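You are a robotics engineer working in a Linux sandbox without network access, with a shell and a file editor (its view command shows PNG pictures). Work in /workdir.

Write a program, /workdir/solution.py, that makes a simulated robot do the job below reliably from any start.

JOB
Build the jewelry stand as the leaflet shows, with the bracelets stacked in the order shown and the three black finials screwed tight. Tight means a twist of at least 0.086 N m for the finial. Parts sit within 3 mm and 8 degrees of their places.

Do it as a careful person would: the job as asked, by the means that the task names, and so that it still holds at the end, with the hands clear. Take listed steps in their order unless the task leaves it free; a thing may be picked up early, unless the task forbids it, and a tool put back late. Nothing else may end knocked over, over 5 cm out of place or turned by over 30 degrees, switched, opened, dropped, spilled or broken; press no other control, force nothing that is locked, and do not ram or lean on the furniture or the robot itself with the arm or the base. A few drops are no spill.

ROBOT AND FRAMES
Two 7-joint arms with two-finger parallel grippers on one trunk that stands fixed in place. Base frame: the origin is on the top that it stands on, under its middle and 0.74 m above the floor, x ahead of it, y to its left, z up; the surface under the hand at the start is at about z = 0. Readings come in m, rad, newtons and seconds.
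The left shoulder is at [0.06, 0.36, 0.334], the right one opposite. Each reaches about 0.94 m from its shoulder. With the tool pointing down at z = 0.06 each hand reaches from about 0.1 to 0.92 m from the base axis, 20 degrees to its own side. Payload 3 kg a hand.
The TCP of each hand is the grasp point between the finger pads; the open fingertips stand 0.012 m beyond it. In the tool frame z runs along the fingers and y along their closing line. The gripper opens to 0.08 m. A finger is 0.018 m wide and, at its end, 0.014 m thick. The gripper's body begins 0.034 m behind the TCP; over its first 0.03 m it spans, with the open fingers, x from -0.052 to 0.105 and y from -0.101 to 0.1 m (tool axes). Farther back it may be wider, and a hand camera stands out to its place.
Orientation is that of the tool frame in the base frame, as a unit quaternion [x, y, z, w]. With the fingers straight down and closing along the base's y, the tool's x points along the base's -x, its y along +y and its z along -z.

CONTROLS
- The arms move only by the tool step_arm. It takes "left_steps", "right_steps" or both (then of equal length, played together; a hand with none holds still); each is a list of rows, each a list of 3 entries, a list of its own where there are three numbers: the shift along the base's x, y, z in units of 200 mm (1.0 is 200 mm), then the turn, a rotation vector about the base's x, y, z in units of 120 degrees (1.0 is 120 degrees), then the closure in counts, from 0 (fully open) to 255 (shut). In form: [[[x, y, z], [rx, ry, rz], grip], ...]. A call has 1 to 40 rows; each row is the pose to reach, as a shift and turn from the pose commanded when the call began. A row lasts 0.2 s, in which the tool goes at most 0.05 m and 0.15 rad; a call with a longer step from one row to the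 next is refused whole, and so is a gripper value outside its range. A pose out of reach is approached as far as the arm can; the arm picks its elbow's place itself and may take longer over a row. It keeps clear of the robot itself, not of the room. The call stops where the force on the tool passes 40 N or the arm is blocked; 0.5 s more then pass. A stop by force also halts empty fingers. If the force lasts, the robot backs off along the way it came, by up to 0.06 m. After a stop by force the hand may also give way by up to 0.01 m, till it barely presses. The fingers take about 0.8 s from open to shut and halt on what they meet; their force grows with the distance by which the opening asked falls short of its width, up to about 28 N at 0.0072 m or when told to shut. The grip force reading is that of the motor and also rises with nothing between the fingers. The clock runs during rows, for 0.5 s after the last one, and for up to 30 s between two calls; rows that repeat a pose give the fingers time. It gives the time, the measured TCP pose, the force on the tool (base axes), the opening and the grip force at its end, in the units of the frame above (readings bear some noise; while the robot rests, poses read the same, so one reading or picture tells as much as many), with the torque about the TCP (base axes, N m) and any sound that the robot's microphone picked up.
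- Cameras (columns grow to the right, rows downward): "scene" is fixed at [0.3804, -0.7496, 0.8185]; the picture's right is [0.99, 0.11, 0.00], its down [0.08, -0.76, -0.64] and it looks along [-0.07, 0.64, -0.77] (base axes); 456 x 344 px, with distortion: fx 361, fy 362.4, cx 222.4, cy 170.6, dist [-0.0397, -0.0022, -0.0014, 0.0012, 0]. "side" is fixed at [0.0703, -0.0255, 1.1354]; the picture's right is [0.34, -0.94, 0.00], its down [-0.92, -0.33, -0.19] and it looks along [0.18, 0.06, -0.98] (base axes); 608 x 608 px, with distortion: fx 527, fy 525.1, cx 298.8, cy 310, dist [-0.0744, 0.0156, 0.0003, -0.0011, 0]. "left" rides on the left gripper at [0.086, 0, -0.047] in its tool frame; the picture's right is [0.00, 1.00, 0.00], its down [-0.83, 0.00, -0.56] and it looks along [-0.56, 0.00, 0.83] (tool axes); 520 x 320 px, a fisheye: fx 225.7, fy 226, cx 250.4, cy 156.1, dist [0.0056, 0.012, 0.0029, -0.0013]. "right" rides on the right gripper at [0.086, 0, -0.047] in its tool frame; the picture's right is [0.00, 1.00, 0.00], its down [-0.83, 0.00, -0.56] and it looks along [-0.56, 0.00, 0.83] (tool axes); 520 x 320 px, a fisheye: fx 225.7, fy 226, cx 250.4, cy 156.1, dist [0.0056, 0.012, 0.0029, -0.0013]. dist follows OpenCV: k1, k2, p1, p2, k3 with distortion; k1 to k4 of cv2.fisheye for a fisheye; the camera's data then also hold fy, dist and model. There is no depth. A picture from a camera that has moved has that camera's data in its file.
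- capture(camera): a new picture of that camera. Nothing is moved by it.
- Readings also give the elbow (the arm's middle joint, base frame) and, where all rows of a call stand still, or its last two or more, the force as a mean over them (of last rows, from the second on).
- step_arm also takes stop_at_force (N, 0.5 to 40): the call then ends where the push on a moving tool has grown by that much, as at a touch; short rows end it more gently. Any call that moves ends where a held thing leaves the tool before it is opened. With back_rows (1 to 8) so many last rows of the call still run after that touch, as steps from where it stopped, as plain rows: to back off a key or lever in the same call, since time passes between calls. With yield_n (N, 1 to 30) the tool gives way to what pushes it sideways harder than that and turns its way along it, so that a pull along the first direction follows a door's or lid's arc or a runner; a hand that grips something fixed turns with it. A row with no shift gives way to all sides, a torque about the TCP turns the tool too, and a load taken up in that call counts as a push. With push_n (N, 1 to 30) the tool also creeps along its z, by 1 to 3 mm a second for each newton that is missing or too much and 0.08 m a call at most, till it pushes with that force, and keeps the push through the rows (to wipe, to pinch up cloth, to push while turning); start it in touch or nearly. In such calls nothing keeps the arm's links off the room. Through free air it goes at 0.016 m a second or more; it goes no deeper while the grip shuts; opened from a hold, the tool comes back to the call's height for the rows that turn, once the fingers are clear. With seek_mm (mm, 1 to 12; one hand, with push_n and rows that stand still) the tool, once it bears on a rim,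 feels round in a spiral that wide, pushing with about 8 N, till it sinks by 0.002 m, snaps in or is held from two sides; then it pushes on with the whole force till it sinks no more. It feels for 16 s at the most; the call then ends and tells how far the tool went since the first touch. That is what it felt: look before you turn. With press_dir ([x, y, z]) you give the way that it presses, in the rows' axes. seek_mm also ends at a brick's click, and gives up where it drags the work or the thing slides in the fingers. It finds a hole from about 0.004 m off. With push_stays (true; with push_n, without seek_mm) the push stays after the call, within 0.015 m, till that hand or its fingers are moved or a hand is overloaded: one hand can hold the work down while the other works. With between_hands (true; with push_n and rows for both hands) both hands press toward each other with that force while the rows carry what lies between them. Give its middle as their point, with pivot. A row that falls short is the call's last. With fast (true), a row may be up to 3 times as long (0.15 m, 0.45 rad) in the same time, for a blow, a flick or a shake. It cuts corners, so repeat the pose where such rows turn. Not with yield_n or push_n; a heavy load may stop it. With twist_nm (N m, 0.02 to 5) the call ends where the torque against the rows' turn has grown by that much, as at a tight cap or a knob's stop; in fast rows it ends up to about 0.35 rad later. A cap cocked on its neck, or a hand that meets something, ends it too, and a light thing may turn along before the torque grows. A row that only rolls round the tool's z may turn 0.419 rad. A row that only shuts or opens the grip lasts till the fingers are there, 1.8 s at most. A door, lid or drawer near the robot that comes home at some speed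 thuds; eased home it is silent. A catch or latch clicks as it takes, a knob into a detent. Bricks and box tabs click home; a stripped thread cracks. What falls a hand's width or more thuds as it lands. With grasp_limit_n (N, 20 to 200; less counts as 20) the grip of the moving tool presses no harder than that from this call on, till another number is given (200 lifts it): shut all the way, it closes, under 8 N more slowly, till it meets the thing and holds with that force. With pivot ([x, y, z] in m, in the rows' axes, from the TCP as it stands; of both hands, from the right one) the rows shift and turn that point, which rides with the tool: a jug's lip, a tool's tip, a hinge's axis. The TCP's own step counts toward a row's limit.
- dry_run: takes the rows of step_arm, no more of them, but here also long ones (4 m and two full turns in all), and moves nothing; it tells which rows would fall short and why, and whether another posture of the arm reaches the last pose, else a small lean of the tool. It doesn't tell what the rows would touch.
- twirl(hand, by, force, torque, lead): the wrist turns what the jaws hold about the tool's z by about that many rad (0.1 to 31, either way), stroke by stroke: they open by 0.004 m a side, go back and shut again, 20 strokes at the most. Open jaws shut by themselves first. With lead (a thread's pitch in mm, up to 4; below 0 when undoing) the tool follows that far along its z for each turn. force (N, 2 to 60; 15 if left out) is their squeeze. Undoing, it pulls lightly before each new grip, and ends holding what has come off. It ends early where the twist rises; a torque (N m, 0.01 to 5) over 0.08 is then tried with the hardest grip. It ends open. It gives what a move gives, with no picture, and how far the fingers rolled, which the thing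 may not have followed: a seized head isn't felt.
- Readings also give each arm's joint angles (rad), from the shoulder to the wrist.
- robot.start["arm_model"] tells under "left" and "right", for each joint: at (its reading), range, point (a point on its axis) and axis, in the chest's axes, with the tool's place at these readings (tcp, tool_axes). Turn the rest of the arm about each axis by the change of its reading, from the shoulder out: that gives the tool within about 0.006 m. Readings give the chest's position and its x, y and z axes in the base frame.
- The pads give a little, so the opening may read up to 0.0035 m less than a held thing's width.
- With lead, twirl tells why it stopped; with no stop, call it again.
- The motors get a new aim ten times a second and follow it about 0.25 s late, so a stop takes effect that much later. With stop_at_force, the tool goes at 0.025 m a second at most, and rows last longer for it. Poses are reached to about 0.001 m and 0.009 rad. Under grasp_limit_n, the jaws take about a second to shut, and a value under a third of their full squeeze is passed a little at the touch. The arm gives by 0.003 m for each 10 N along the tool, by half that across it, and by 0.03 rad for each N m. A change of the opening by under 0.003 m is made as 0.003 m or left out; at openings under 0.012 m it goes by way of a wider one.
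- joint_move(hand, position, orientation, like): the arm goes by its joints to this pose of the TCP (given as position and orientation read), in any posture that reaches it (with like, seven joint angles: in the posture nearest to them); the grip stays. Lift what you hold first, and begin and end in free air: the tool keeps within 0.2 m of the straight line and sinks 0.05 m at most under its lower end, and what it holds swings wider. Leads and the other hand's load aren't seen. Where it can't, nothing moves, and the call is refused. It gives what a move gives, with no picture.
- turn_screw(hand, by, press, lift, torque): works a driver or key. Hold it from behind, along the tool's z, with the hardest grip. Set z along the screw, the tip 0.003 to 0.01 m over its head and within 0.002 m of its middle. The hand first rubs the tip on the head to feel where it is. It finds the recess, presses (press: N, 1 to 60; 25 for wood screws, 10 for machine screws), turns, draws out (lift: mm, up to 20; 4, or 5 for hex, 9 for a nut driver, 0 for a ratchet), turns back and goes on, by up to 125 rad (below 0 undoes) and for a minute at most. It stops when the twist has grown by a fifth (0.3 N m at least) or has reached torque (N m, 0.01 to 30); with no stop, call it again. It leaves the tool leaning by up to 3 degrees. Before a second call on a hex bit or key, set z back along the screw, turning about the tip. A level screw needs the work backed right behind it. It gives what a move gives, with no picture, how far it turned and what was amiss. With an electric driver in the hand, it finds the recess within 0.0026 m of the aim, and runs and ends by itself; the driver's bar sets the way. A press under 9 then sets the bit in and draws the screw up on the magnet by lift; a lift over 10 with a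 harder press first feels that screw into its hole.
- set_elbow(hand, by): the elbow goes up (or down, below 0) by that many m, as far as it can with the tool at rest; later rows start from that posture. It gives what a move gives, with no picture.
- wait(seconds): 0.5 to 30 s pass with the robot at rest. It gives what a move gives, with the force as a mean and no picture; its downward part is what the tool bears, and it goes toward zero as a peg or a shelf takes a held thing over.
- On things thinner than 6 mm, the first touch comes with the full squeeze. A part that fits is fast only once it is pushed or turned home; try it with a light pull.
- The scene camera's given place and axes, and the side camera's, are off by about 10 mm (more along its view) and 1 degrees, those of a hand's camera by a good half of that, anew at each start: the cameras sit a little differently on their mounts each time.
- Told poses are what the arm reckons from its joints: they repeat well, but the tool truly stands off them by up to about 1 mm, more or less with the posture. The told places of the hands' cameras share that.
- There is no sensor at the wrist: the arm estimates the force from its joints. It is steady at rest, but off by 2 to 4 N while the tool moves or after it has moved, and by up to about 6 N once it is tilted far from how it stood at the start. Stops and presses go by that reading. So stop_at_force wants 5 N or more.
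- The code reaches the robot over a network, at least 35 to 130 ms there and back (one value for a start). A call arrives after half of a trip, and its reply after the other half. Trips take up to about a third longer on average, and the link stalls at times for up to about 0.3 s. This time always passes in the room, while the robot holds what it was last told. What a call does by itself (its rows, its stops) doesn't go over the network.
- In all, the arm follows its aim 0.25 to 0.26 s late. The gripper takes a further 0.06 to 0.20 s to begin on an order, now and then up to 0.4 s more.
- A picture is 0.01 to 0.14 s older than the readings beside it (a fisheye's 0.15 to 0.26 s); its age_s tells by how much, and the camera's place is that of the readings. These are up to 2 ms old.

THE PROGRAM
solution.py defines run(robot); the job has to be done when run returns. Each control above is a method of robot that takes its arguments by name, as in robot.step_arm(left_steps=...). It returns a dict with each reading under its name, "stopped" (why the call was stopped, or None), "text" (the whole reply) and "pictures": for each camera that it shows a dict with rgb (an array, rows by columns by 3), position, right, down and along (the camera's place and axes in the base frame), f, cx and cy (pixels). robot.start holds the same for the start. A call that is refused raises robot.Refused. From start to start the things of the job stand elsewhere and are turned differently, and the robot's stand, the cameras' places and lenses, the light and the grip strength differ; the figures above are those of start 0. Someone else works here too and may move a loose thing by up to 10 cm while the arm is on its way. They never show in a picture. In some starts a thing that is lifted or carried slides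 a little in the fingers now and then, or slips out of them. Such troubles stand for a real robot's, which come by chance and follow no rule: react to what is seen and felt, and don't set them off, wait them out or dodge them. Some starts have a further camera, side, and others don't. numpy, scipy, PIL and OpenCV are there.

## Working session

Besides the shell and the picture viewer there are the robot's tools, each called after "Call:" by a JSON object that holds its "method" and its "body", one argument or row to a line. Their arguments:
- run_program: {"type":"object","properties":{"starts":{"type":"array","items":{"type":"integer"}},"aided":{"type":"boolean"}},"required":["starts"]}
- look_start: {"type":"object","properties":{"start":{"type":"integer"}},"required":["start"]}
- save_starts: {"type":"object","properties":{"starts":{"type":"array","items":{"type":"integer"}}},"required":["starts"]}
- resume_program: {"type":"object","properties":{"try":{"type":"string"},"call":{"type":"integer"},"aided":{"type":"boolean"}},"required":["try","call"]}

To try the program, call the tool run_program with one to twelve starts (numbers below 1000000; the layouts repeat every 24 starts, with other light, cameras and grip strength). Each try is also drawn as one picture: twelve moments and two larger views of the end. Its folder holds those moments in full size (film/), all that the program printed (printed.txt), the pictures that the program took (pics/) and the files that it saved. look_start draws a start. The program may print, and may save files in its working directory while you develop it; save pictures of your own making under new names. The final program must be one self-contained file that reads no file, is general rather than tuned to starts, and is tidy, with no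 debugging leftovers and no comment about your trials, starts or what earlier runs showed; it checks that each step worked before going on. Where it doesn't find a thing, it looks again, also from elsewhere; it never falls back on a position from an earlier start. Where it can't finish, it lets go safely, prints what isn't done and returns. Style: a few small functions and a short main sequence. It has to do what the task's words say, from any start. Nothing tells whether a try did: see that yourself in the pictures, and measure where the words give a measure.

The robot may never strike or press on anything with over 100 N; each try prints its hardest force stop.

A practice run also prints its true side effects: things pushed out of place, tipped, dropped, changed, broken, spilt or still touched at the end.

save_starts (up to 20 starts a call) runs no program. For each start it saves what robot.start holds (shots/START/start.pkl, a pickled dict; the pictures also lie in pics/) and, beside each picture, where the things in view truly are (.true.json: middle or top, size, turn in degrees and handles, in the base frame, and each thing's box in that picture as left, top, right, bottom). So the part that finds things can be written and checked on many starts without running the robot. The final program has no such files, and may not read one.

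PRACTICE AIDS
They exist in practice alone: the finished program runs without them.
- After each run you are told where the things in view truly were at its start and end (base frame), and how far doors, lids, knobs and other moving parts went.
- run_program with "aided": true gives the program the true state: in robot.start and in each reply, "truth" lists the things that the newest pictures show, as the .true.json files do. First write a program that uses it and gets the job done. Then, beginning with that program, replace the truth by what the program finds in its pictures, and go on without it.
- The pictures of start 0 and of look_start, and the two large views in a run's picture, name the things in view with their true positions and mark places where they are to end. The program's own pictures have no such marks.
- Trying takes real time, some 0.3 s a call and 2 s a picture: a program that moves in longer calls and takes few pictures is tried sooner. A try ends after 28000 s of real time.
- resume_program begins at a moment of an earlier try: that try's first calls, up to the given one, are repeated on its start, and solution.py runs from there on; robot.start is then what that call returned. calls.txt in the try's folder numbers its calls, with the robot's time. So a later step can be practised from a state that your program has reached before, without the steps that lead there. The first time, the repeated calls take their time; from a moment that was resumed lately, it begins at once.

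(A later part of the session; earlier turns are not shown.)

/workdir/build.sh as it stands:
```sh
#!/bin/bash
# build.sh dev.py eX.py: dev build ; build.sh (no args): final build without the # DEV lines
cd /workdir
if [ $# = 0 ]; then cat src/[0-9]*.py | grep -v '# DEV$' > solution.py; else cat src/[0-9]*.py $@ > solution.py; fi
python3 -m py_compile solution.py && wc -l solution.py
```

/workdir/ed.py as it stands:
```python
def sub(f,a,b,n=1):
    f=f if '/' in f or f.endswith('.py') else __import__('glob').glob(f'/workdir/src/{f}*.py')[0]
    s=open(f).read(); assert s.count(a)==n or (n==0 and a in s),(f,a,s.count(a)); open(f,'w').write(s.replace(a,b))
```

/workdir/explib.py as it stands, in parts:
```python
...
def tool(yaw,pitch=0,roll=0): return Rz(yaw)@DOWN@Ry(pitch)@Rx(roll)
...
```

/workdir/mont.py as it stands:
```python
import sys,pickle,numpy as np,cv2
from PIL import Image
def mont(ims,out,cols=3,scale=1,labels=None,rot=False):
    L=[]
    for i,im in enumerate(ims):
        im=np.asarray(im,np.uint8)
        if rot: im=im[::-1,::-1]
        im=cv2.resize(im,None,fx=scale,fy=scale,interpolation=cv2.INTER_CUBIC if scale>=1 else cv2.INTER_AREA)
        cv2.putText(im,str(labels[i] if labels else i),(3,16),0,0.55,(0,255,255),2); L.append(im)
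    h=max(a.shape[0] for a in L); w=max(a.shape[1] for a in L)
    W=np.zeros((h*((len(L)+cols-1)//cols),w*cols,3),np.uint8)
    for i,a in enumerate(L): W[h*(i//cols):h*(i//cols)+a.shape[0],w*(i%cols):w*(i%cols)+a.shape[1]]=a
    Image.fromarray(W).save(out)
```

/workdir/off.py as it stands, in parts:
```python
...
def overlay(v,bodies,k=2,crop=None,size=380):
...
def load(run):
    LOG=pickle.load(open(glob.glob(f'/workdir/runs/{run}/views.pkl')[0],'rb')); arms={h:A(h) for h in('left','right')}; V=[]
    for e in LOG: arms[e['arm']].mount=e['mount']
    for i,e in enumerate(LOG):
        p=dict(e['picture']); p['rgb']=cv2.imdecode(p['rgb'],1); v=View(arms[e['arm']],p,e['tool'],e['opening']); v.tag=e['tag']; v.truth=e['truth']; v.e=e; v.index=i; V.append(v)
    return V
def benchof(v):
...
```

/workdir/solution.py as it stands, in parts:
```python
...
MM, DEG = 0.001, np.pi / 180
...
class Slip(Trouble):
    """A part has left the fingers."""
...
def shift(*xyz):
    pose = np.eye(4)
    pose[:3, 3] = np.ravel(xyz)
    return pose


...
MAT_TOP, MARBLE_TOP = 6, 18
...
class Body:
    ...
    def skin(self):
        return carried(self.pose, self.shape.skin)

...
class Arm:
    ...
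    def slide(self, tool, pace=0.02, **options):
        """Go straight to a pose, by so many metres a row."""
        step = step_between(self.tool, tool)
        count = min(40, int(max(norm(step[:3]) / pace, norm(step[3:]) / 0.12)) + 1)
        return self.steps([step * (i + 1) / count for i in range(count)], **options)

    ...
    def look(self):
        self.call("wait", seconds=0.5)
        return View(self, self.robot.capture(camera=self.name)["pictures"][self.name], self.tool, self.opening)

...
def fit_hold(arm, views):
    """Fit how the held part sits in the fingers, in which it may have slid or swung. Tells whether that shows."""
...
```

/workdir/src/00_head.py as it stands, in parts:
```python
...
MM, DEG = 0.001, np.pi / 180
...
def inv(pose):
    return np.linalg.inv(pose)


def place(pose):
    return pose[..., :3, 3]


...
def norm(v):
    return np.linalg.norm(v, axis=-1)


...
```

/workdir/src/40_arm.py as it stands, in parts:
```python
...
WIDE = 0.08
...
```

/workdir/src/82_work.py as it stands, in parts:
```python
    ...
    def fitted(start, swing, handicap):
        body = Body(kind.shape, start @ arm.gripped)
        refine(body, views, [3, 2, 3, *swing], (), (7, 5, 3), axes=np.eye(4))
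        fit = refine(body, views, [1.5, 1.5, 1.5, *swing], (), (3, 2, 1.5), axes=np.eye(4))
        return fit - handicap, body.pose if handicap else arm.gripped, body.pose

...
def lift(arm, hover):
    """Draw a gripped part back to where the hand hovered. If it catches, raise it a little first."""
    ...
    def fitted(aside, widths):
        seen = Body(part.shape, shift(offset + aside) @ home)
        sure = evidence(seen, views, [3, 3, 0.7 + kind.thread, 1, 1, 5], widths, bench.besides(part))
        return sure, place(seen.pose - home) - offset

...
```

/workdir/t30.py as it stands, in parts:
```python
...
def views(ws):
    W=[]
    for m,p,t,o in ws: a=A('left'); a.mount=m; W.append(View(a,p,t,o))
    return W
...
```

View /workdir/v/a.png

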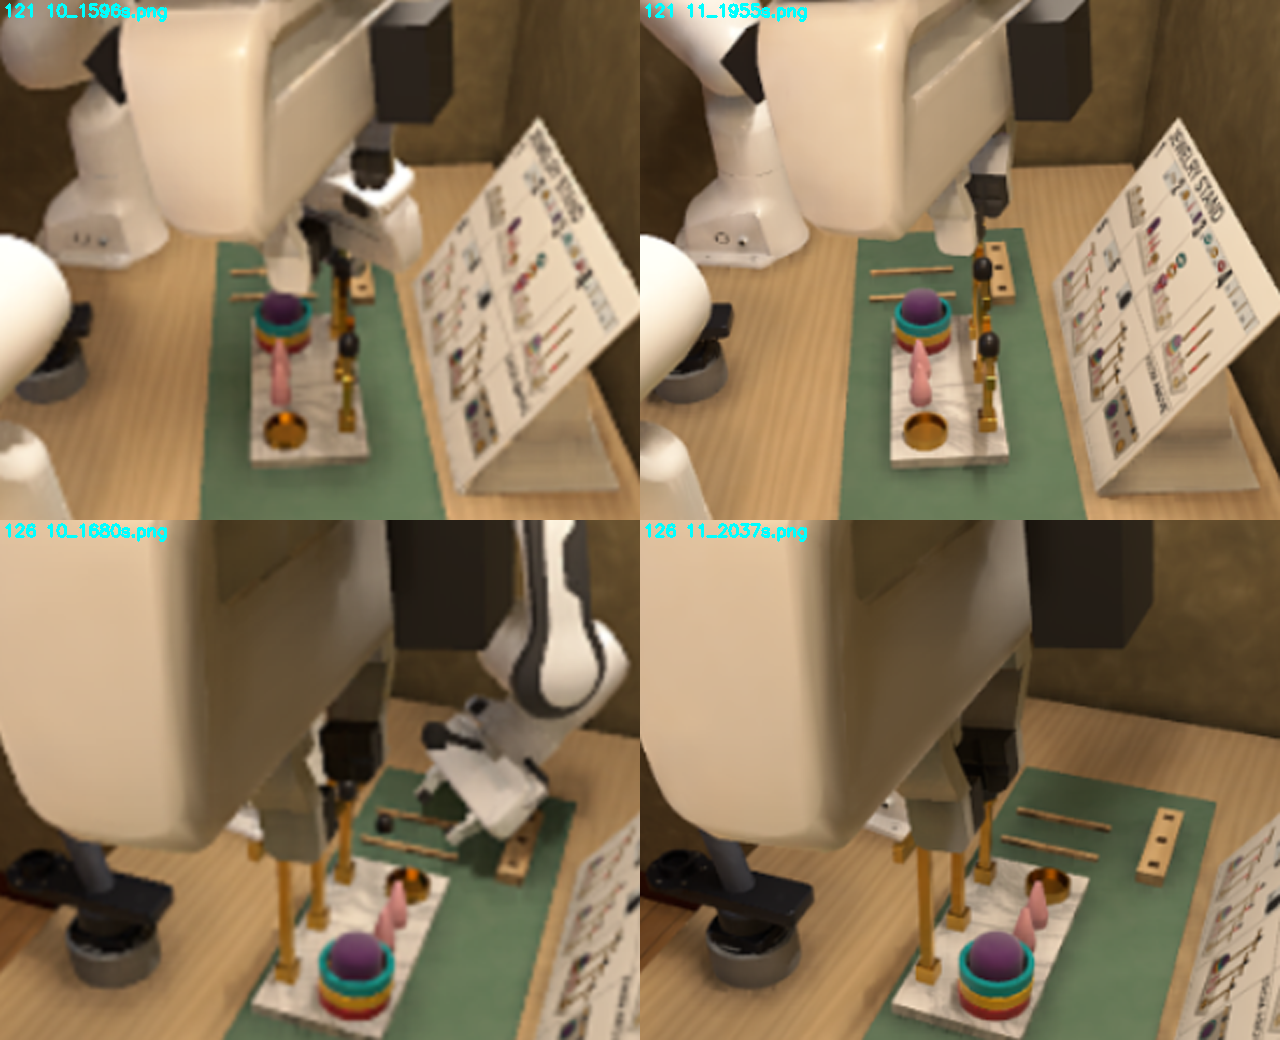

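```bash
cd /workdir && rm -rf good049 && cp -r src good049 && cp solution.py solution049.py && python3 - <<'E'
from ed import sub
sub('40','''        if self.load and self.opening < 0.4 * self.load.kind.width * MM:
            lost, self.load = self.load, None
            lost.pose, lost.fallen = shift((MAT_TOP * MM - lost.skin[:, 2].min()) * Z) @ lost.pose, True
            raise Slip(f"the {lost.kind.name} slipped out of the fingers")
        return reply
''','''        self.check_load(0.4)
        return reply

    def check_load(self, share):
        """Give the load up as fallen if the fingers have shut to less than this share of its width."""
        if self.load and self.opening < share * self.load.kind.width * MM:
            lost, self.load = self.load, None
            lost.pose, lost.fallen = shift((MAT_TOP * MM - lost.skin[:, 2].min()) * Z) @ lost.pose, True
            raise Slip(f"the {lost.kind.name} slipped out of the fingers")
''')
sub('82','''        arm.slide(tool, 0.01)
        views.append(arm.look())
    fit_hold(arm, views)
''','''        arm.slide(tool, 0.01)
        views.append(arm.look())
        if not seat.kind.small and arm.opening < FIRM * seat.kind.width * MM:  # it has slid down onto the base
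            arm.hover = shift(0.03 * Z) @ arm.tool
            arm.check_load(FIRM)
    fit_hold(arm, views)
''')
sub('82','direct and arm.opening > 0.7 * part.kind.width * MM','direct and arm.opening > FIRM * part.kind.width * MM')
sub('82','''TIGHT = 0.086  # N m
''','''TIGHT = 0.086  # N m
FIRM = 0.78  # the least share of its width by which a part is held where it should be
''')
E
grep -h "gripped" runs/04[78]_*/printed.txt | awk '$NF=="True"{print $(NF-1)}' | sort -n | uniq -c | awk '{printf "%s:%s ",$2,$1}'; echo; grep -n "^CONE\b\|^CONE =" -A3 src/*.py | head; grep -h "  hold v" runs/04[78]_*/printed.txt | awk '{print $8}' | sort -n | uniq -c | awk '{printf "%s:%s ",$2,$1}'
```

```text
0.0119:15 0.012:47 0.0121:9 0.0122:3 0.0172:1 0.0173:4 0.0174:5 0.0175:17 0.0176:26 0.0177:16 0.0178:4 0.0203:1 0.0211:1 0.022:1 0.0221:4 0.0222:4 0.0223:5 0.0224:17 0.0225:6 0.0226:5 0.0227:6 0.0228:6 0.0229:8 0.023:9 0.0231:1 0.0232:4 0.0239:1 0.0245:1 0.0255:1 0.0256:1 0.0262:1 0.0263:3 0.0264:8 0.0265:7 0.0266:14 0.0267:7 0.0268:2 0.0269:1 0.027:1 0.0524:1 0.0525:5 0.0526:1 0.0527:2 0.0528:3 0.0529:3 0.053:4 0.0531:6 0.0532:2 0.0533:3 0.0534:1 0.0535:1 0.0536:4 0.0537:3 0.0538:6 0.0539:2 0.054:4 0.0541:1 0.0747:1 0.0748:2 0.0749:6 0.075:4 0.0751:5 0.0752:3 0.0753:1 0.0754:7 0.0755:5 0.0756:6 0.0757:5 0.0758:3 0.0759:13 0.076:7 0.0761:4 0.0762:3 
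src/10_shapes.py:108:CONE = Shape("pink", [lathed([(14, 0), (14, 14), (4.1, 56), (2, 58)])])
src/10_shapes.py-109-CUP = Shape("brass", [lathed([(25.8, 0), (27, 1.2), (27, 18)])], [round_rim(23.4, 18)], step=2.5)
src/10_shapes.py-110-BRACELETS = {colour: bracelet_shape(colour) for colour in BRACELET_ORDER}
src/10_shapes.py-111-POSTS = {size: post_shape(length) for size, length in POST_LENGTHS.items()}
11.9:30 12.0:93 12.1:18 12.2:6 16.7:1 16.9:1 19.1:1 20.9:1 21.1:1 23.9:2 24.5:2 25.5:2 25.6:1 25.8:2 26.2:2 26.3:5 26.4:17 26.5:14 26.6:25 26.7:13 26.8:4 26.9:2 27.0:2 52.2:4 52.4:2 52.5:9 52.6:4 52.7:4 52.8:8 52.9:6 53.0:6 53.1:12 53.2:4 53.3:6 53.4:2 53.5:2 53.6:9 53.7:6 53.8:13 53.9:4 54.0:7 54.1:2 74.6:2 74.7:4 74.8:6 74.9:15 75.0:7 75.1:9 75.2:16 75.3:2 75.4:15 75.5:14 75.6:16 75.7:15 75.8:9 75.9:30 76.0:16 76.1:10 76.2:3 
```

```bash
cd /workdir && grep -E -B3 -A4 "hold v.* w (16\.[79]|19\.1|20\.9|21\.1|23\.9) " runs/04[78]_*/printed.txt | cut -c6-150
```

```text
047_start104/printed.txt-  settle v25 fit 0.84 lean 0.2 off flat 1.9 [415.48 354.09  36.84]
047_start104/printed.txt-  hover v27 sure 0.49 pitch 39
047_start104/printed.txt-  gripped [-0.11 -0.41  0.22  0.09  0.11 -0.06] [-1.3 -0.7  0.3] 0.0211 True
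047_start104/printed.txt:  hold v28 fit 0.97 alt 0.91 w 21.1 [ 1.17 -0.84 -0.92 -0.05  0.27 -0.04] 
047_start104/printed.txt-  !! refused left [ 1.4   0.17 -1.17  2.9  -0.1  -0.37 -2.16] [ 1.22 -0.03 -0.29  2.75 -0.13  0.93 -0.17] [ 2.7   0.14 -
047_start104/printed.txt:  hold v29 fit 0.83 alt 0.65 w 19.1 [-1.34 -0.82  1.85 -0.08 -0.51 -0.06] 
047_start104/printed.txt-  carrier fit 0.75 [0.09 0.13 3.45] v29
047_start104/printed.txt-  peck left 0.2 [-1.3 -1.3  1.7] [-0.06 -0.72  0.17 -0.6  -0.14  0.04]
047_start104/printed.txt-  carrier fit 0.82 [-0.05  0.12  3.34] v31
047_start104/printed.txt-  seated v31 sure 0.49 [ 0.37 -0.64  0.21] 

048_start112/printed.txt-  settle v18 fit 0.94 lean 0.7 off flat 0.5 [ 368.85 -125.8    35.2 ]
048_start112/printed.txt-  hover v20 sure 0.78 pitch 0
048_start112/printed.txt-  gripped [-0.27 -0.33 -0.2   0.06 -0.32 -0.1 ] [0.3 1.6 0.7] 0.0266 True
048_start112/printed.txt:  hold v21 fit 0.22 alt 0.50 w 16.9 [ 0.26  0.97  6.87  0.07 -0.03 -0.  ] SLID
048_start112/printed.txt:  hold v22 fit 0.45 alt 0.38 w 16.7 [-0.43 -0.46  0.34  0.02  0.04  0.  ] 
048_start112/printed.txt-  carrier fit 0.75 [-0.54  0.02  0.33] v22
048_start112/printed.txt-  peck left 23.7 [-0.8 -2.   1.7] [13.57 -7.69 23.73 -0.04  0.01 -0.28]
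048_start112/printed.txt:  hold v24 fit 0.33 alt 0.27 w 20.9 [ 2.53 -0.87 -0.73  0.06  0.13 -0.  ] 
048_start112/printed.txt-  carrier fit 0.78 [-0.32  0.11  0.07] v24
048_start112/printed.txt-Trying again: the cone slipped out of the fingers.
048_start112/printed.txt-  base gain False [-0.03 -0.33  0.    0.   -0.    0.11]
048_start112/printed.txt-  leaflet fit 0.84 [-0.87  0.15  0.09] [-0.88  0.27]

048_start116/printed.txt-  settle v27 fit 0.84 lean 0.6 off flat 1.7 [386.39 310.08  36.52]
048_start116/printed.txt-  hover v31 sure 0.55 pitch 0
048_start116/printed.txt-  gripped [ 0.37  0.25 -0.22  0.12 -0.19  0.23] [-0.6  0.2  0.7] 0.0239 True
048_start116/printed.txt:  hold v32 fit 0.84 alt 0.78 w 23.9 [-0.73 -0.16 -1.35 -0.06 -0.01  0.  ] 
048_start116/printed.txt:  hold v33 fit 0.95 alt 0.89 w 23.9 [-0.99 -0.02 -1.02 -0.06 -0.09 -0.  ] 
048_start116/printed.txt-  carrier fit 0.79 [ 1.81 -0.25  1.57] v33
048_start116/printed.txt-  peck left 0.9 [-0.8  1.2  1.7] [ 0.76 -0.04  0.94 -0.04 -0.18  0.47]
048_start116/printed.txt-  carrier fit 0.79 [ 2.07 -0.34  1.55] v35
048_start116/printed.txt-  seated v35 sure 0.63 [0.79 0.14 0.39] 
```

```bash
cd /workdir && rm -rf src && cp -r good049 src && python3 - <<'E'
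from ed import sub
sub('40','''        self.gripped = self.hold = None  # the load's pose in the hand, as it was gripped and as last seen
''','''        self.gripped = self.hold = None  # the load's pose in the hand, as it was gripped and as last seen
        self.span = WIDE  # the opening with which it was gripped
''')
sub('82','''    fits = [fitted(shift(-slid * MM * arm.tool[2, :3]), [0.3, 0.7, 0.3], 0.06 * bool(slid))
            for slid in np.arange(0, kind.grip / 6 + 1, 3)]
''','''    narrowed = max(0, arm.span - arm.opening) / MM  # a cone that slides down lets the fingers come together
    fits = [fitted(shift(-slid * MM * arm.tool[2, :3]), [0.3, 0.7, 0.3], 0.06 * bool(slid))
            for slid in np.arange(0, kind.grip / 6 + 1 + 3 * narrowed, 3)]
''')
sub('82','''    arm.load, arm.well_held = part, direct and arm.opening > 0.7 * part.kind.width * MM
''','''    arm.load, arm.span, arm.well_held = part, arm.opening, direct and arm.opening > 0.7 * part.kind.width * MM
''')
sub('82','''        arm.slide(tool, 0.01)
        views.append(arm.look())
    fit_hold(arm, views)
''','''        arm.slide(tool, 0.01)
        views.append(arm.look())
        if arm.opening < arm.span - 4 * MM and not seat.kind.small:  # it has slid down, perhaps onto the base
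            arm.hover = shift(0.04 * Z) @ arm.tool
            lift(arm, arm.hover)
            arm.well_held = False
            fit_hold(arm, [arm.look()])
            return None
    fit_hold(arm, views)
''')
E
cat > t37.py <<'E'
from off import *
def _p(*a,**k): __builtins__.print(*a,**k)
UNITS=np.array([MM]*3+[DEG]*3)
V=load('048_start112')
v=V[21]; b=benchof(v)
cone=min((p for p in b.loose if p.kind.name=='cone'),key=lambda p:norm(p.middle-place(v.tool)))
a=v.arm; a.mount=v.e['mount']; a.tool=v.tool; a.opening=v.opening; a.span=0.0266; a.load=cone
a.gripped=a.hold=inv(v.tool)@cone.pose
print(a.hold[:3,3]/MM)
print(fit_hold(a,[v])); print(a.hold[:3,3]/MM)
v2=V[22]
mont([overlay(v,[cone],2)[::-1,::-1]],'v/a.png',1,labels=['21'])
E
python3 t37.py
```

```text
[-0.2 -0.  25.3]
  hold v21 fit 0.22 alt 0.89 w 16.9 [ 0.8  0.7 19.9 -0.3  0.2 -0. ] SLID
True
[ 0.6  0.7 45.2]
```

View /workdir/v/a.png

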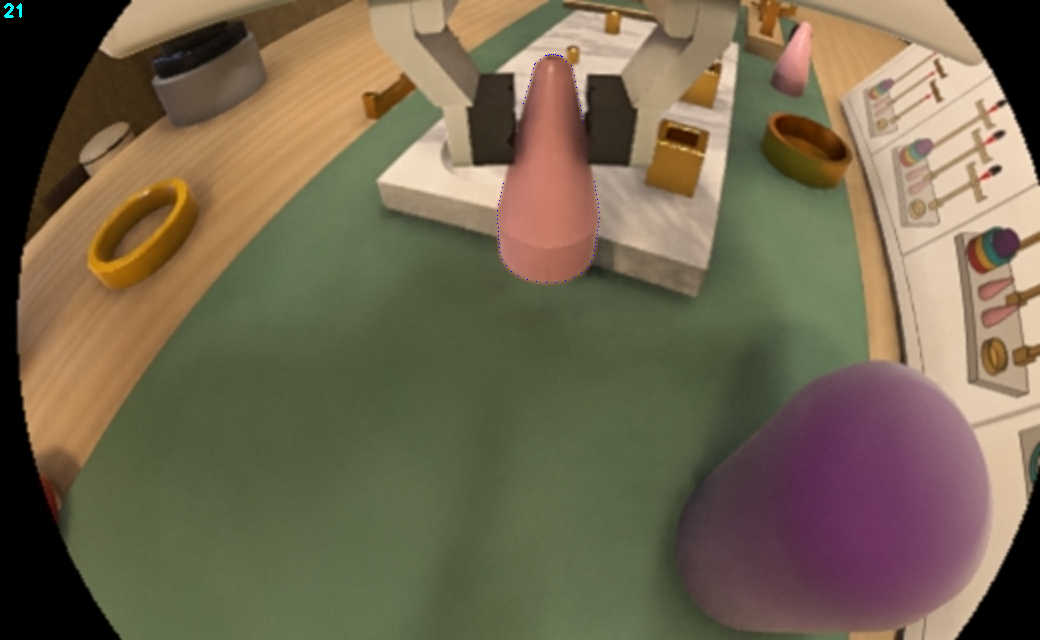

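```bash
cd /workdir && python3 - <<'E'
from ed import sub
sub('82','''        if arm.opening < arm.span - 4 * MM and not seat.kind.small:  # it has slid down, perhaps onto the base
            arm.hover = shift(0.04 * Z) @ arm.tool
            lift(arm, arm.hover)
            arm.well_held = False
            fit_hold(arm, [arm.look()])
            return None
''','''        if arm.opening < arm.span - 4 * MM and not seat.kind.small:
            raise_sunken(arm)
            return None
''')
sub('82','''def take_aim(bench, arm, seat):
''','''def raise_sunken(arm):
    """Raise a part that has slid far down in the fingers, perhaps onto the base, and see how it hangs now."""
    arm.hover, arm.well_held = shift(0.04 * Z) @ arm.tool, False
    lift(arm, arm.hover)
    fit_hold(arm, [arm.look()])


def take_aim(bench, arm, seat):
''')
E
./build.sh; awk 'length>120' solution.py | wc -l; diff solution049.py solution.py
```

```text
2116 solution.py
0
604a605
>         self.span = WIDE  # the opening with which it was gripped
1673a1675
>     narrowed = max(0, arm.span - arm.opening) / MM  # a cone that slides down lets the fingers come together
1675c1677
<             for slid in np.arange(0, kind.grip / 6 + 1, 3)]
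---
>             for slid in np.arange(0, kind.grip / 6 + 1 + 3 * narrowed, 3)]
1717c1719
<     arm.load, arm.well_held = part, direct and arm.opening > 0.7 * part.kind.width * MM
---
>     arm.load, arm.span, arm.well_held = part, arm.opening, direct and arm.opening > 0.7 * part.kind.width * MM
1794a1797,1803
> def raise_sunken(arm):
>     """Raise a part that has slid far down in the fingers, perhaps onto the base, and see how it hangs now."""
>     arm.hover, arm.well_held = shift(0.04 * Z) @ arm.tool, False
>     lift(arm, arm.hover)
>     fit_hold(arm, [arm.look()])
> 
> 
1808a1818,1820
>         if arm.opening < arm.span - 4 * MM and not seat.kind.small:
>             raise_sunken(arm)
>             return None
```

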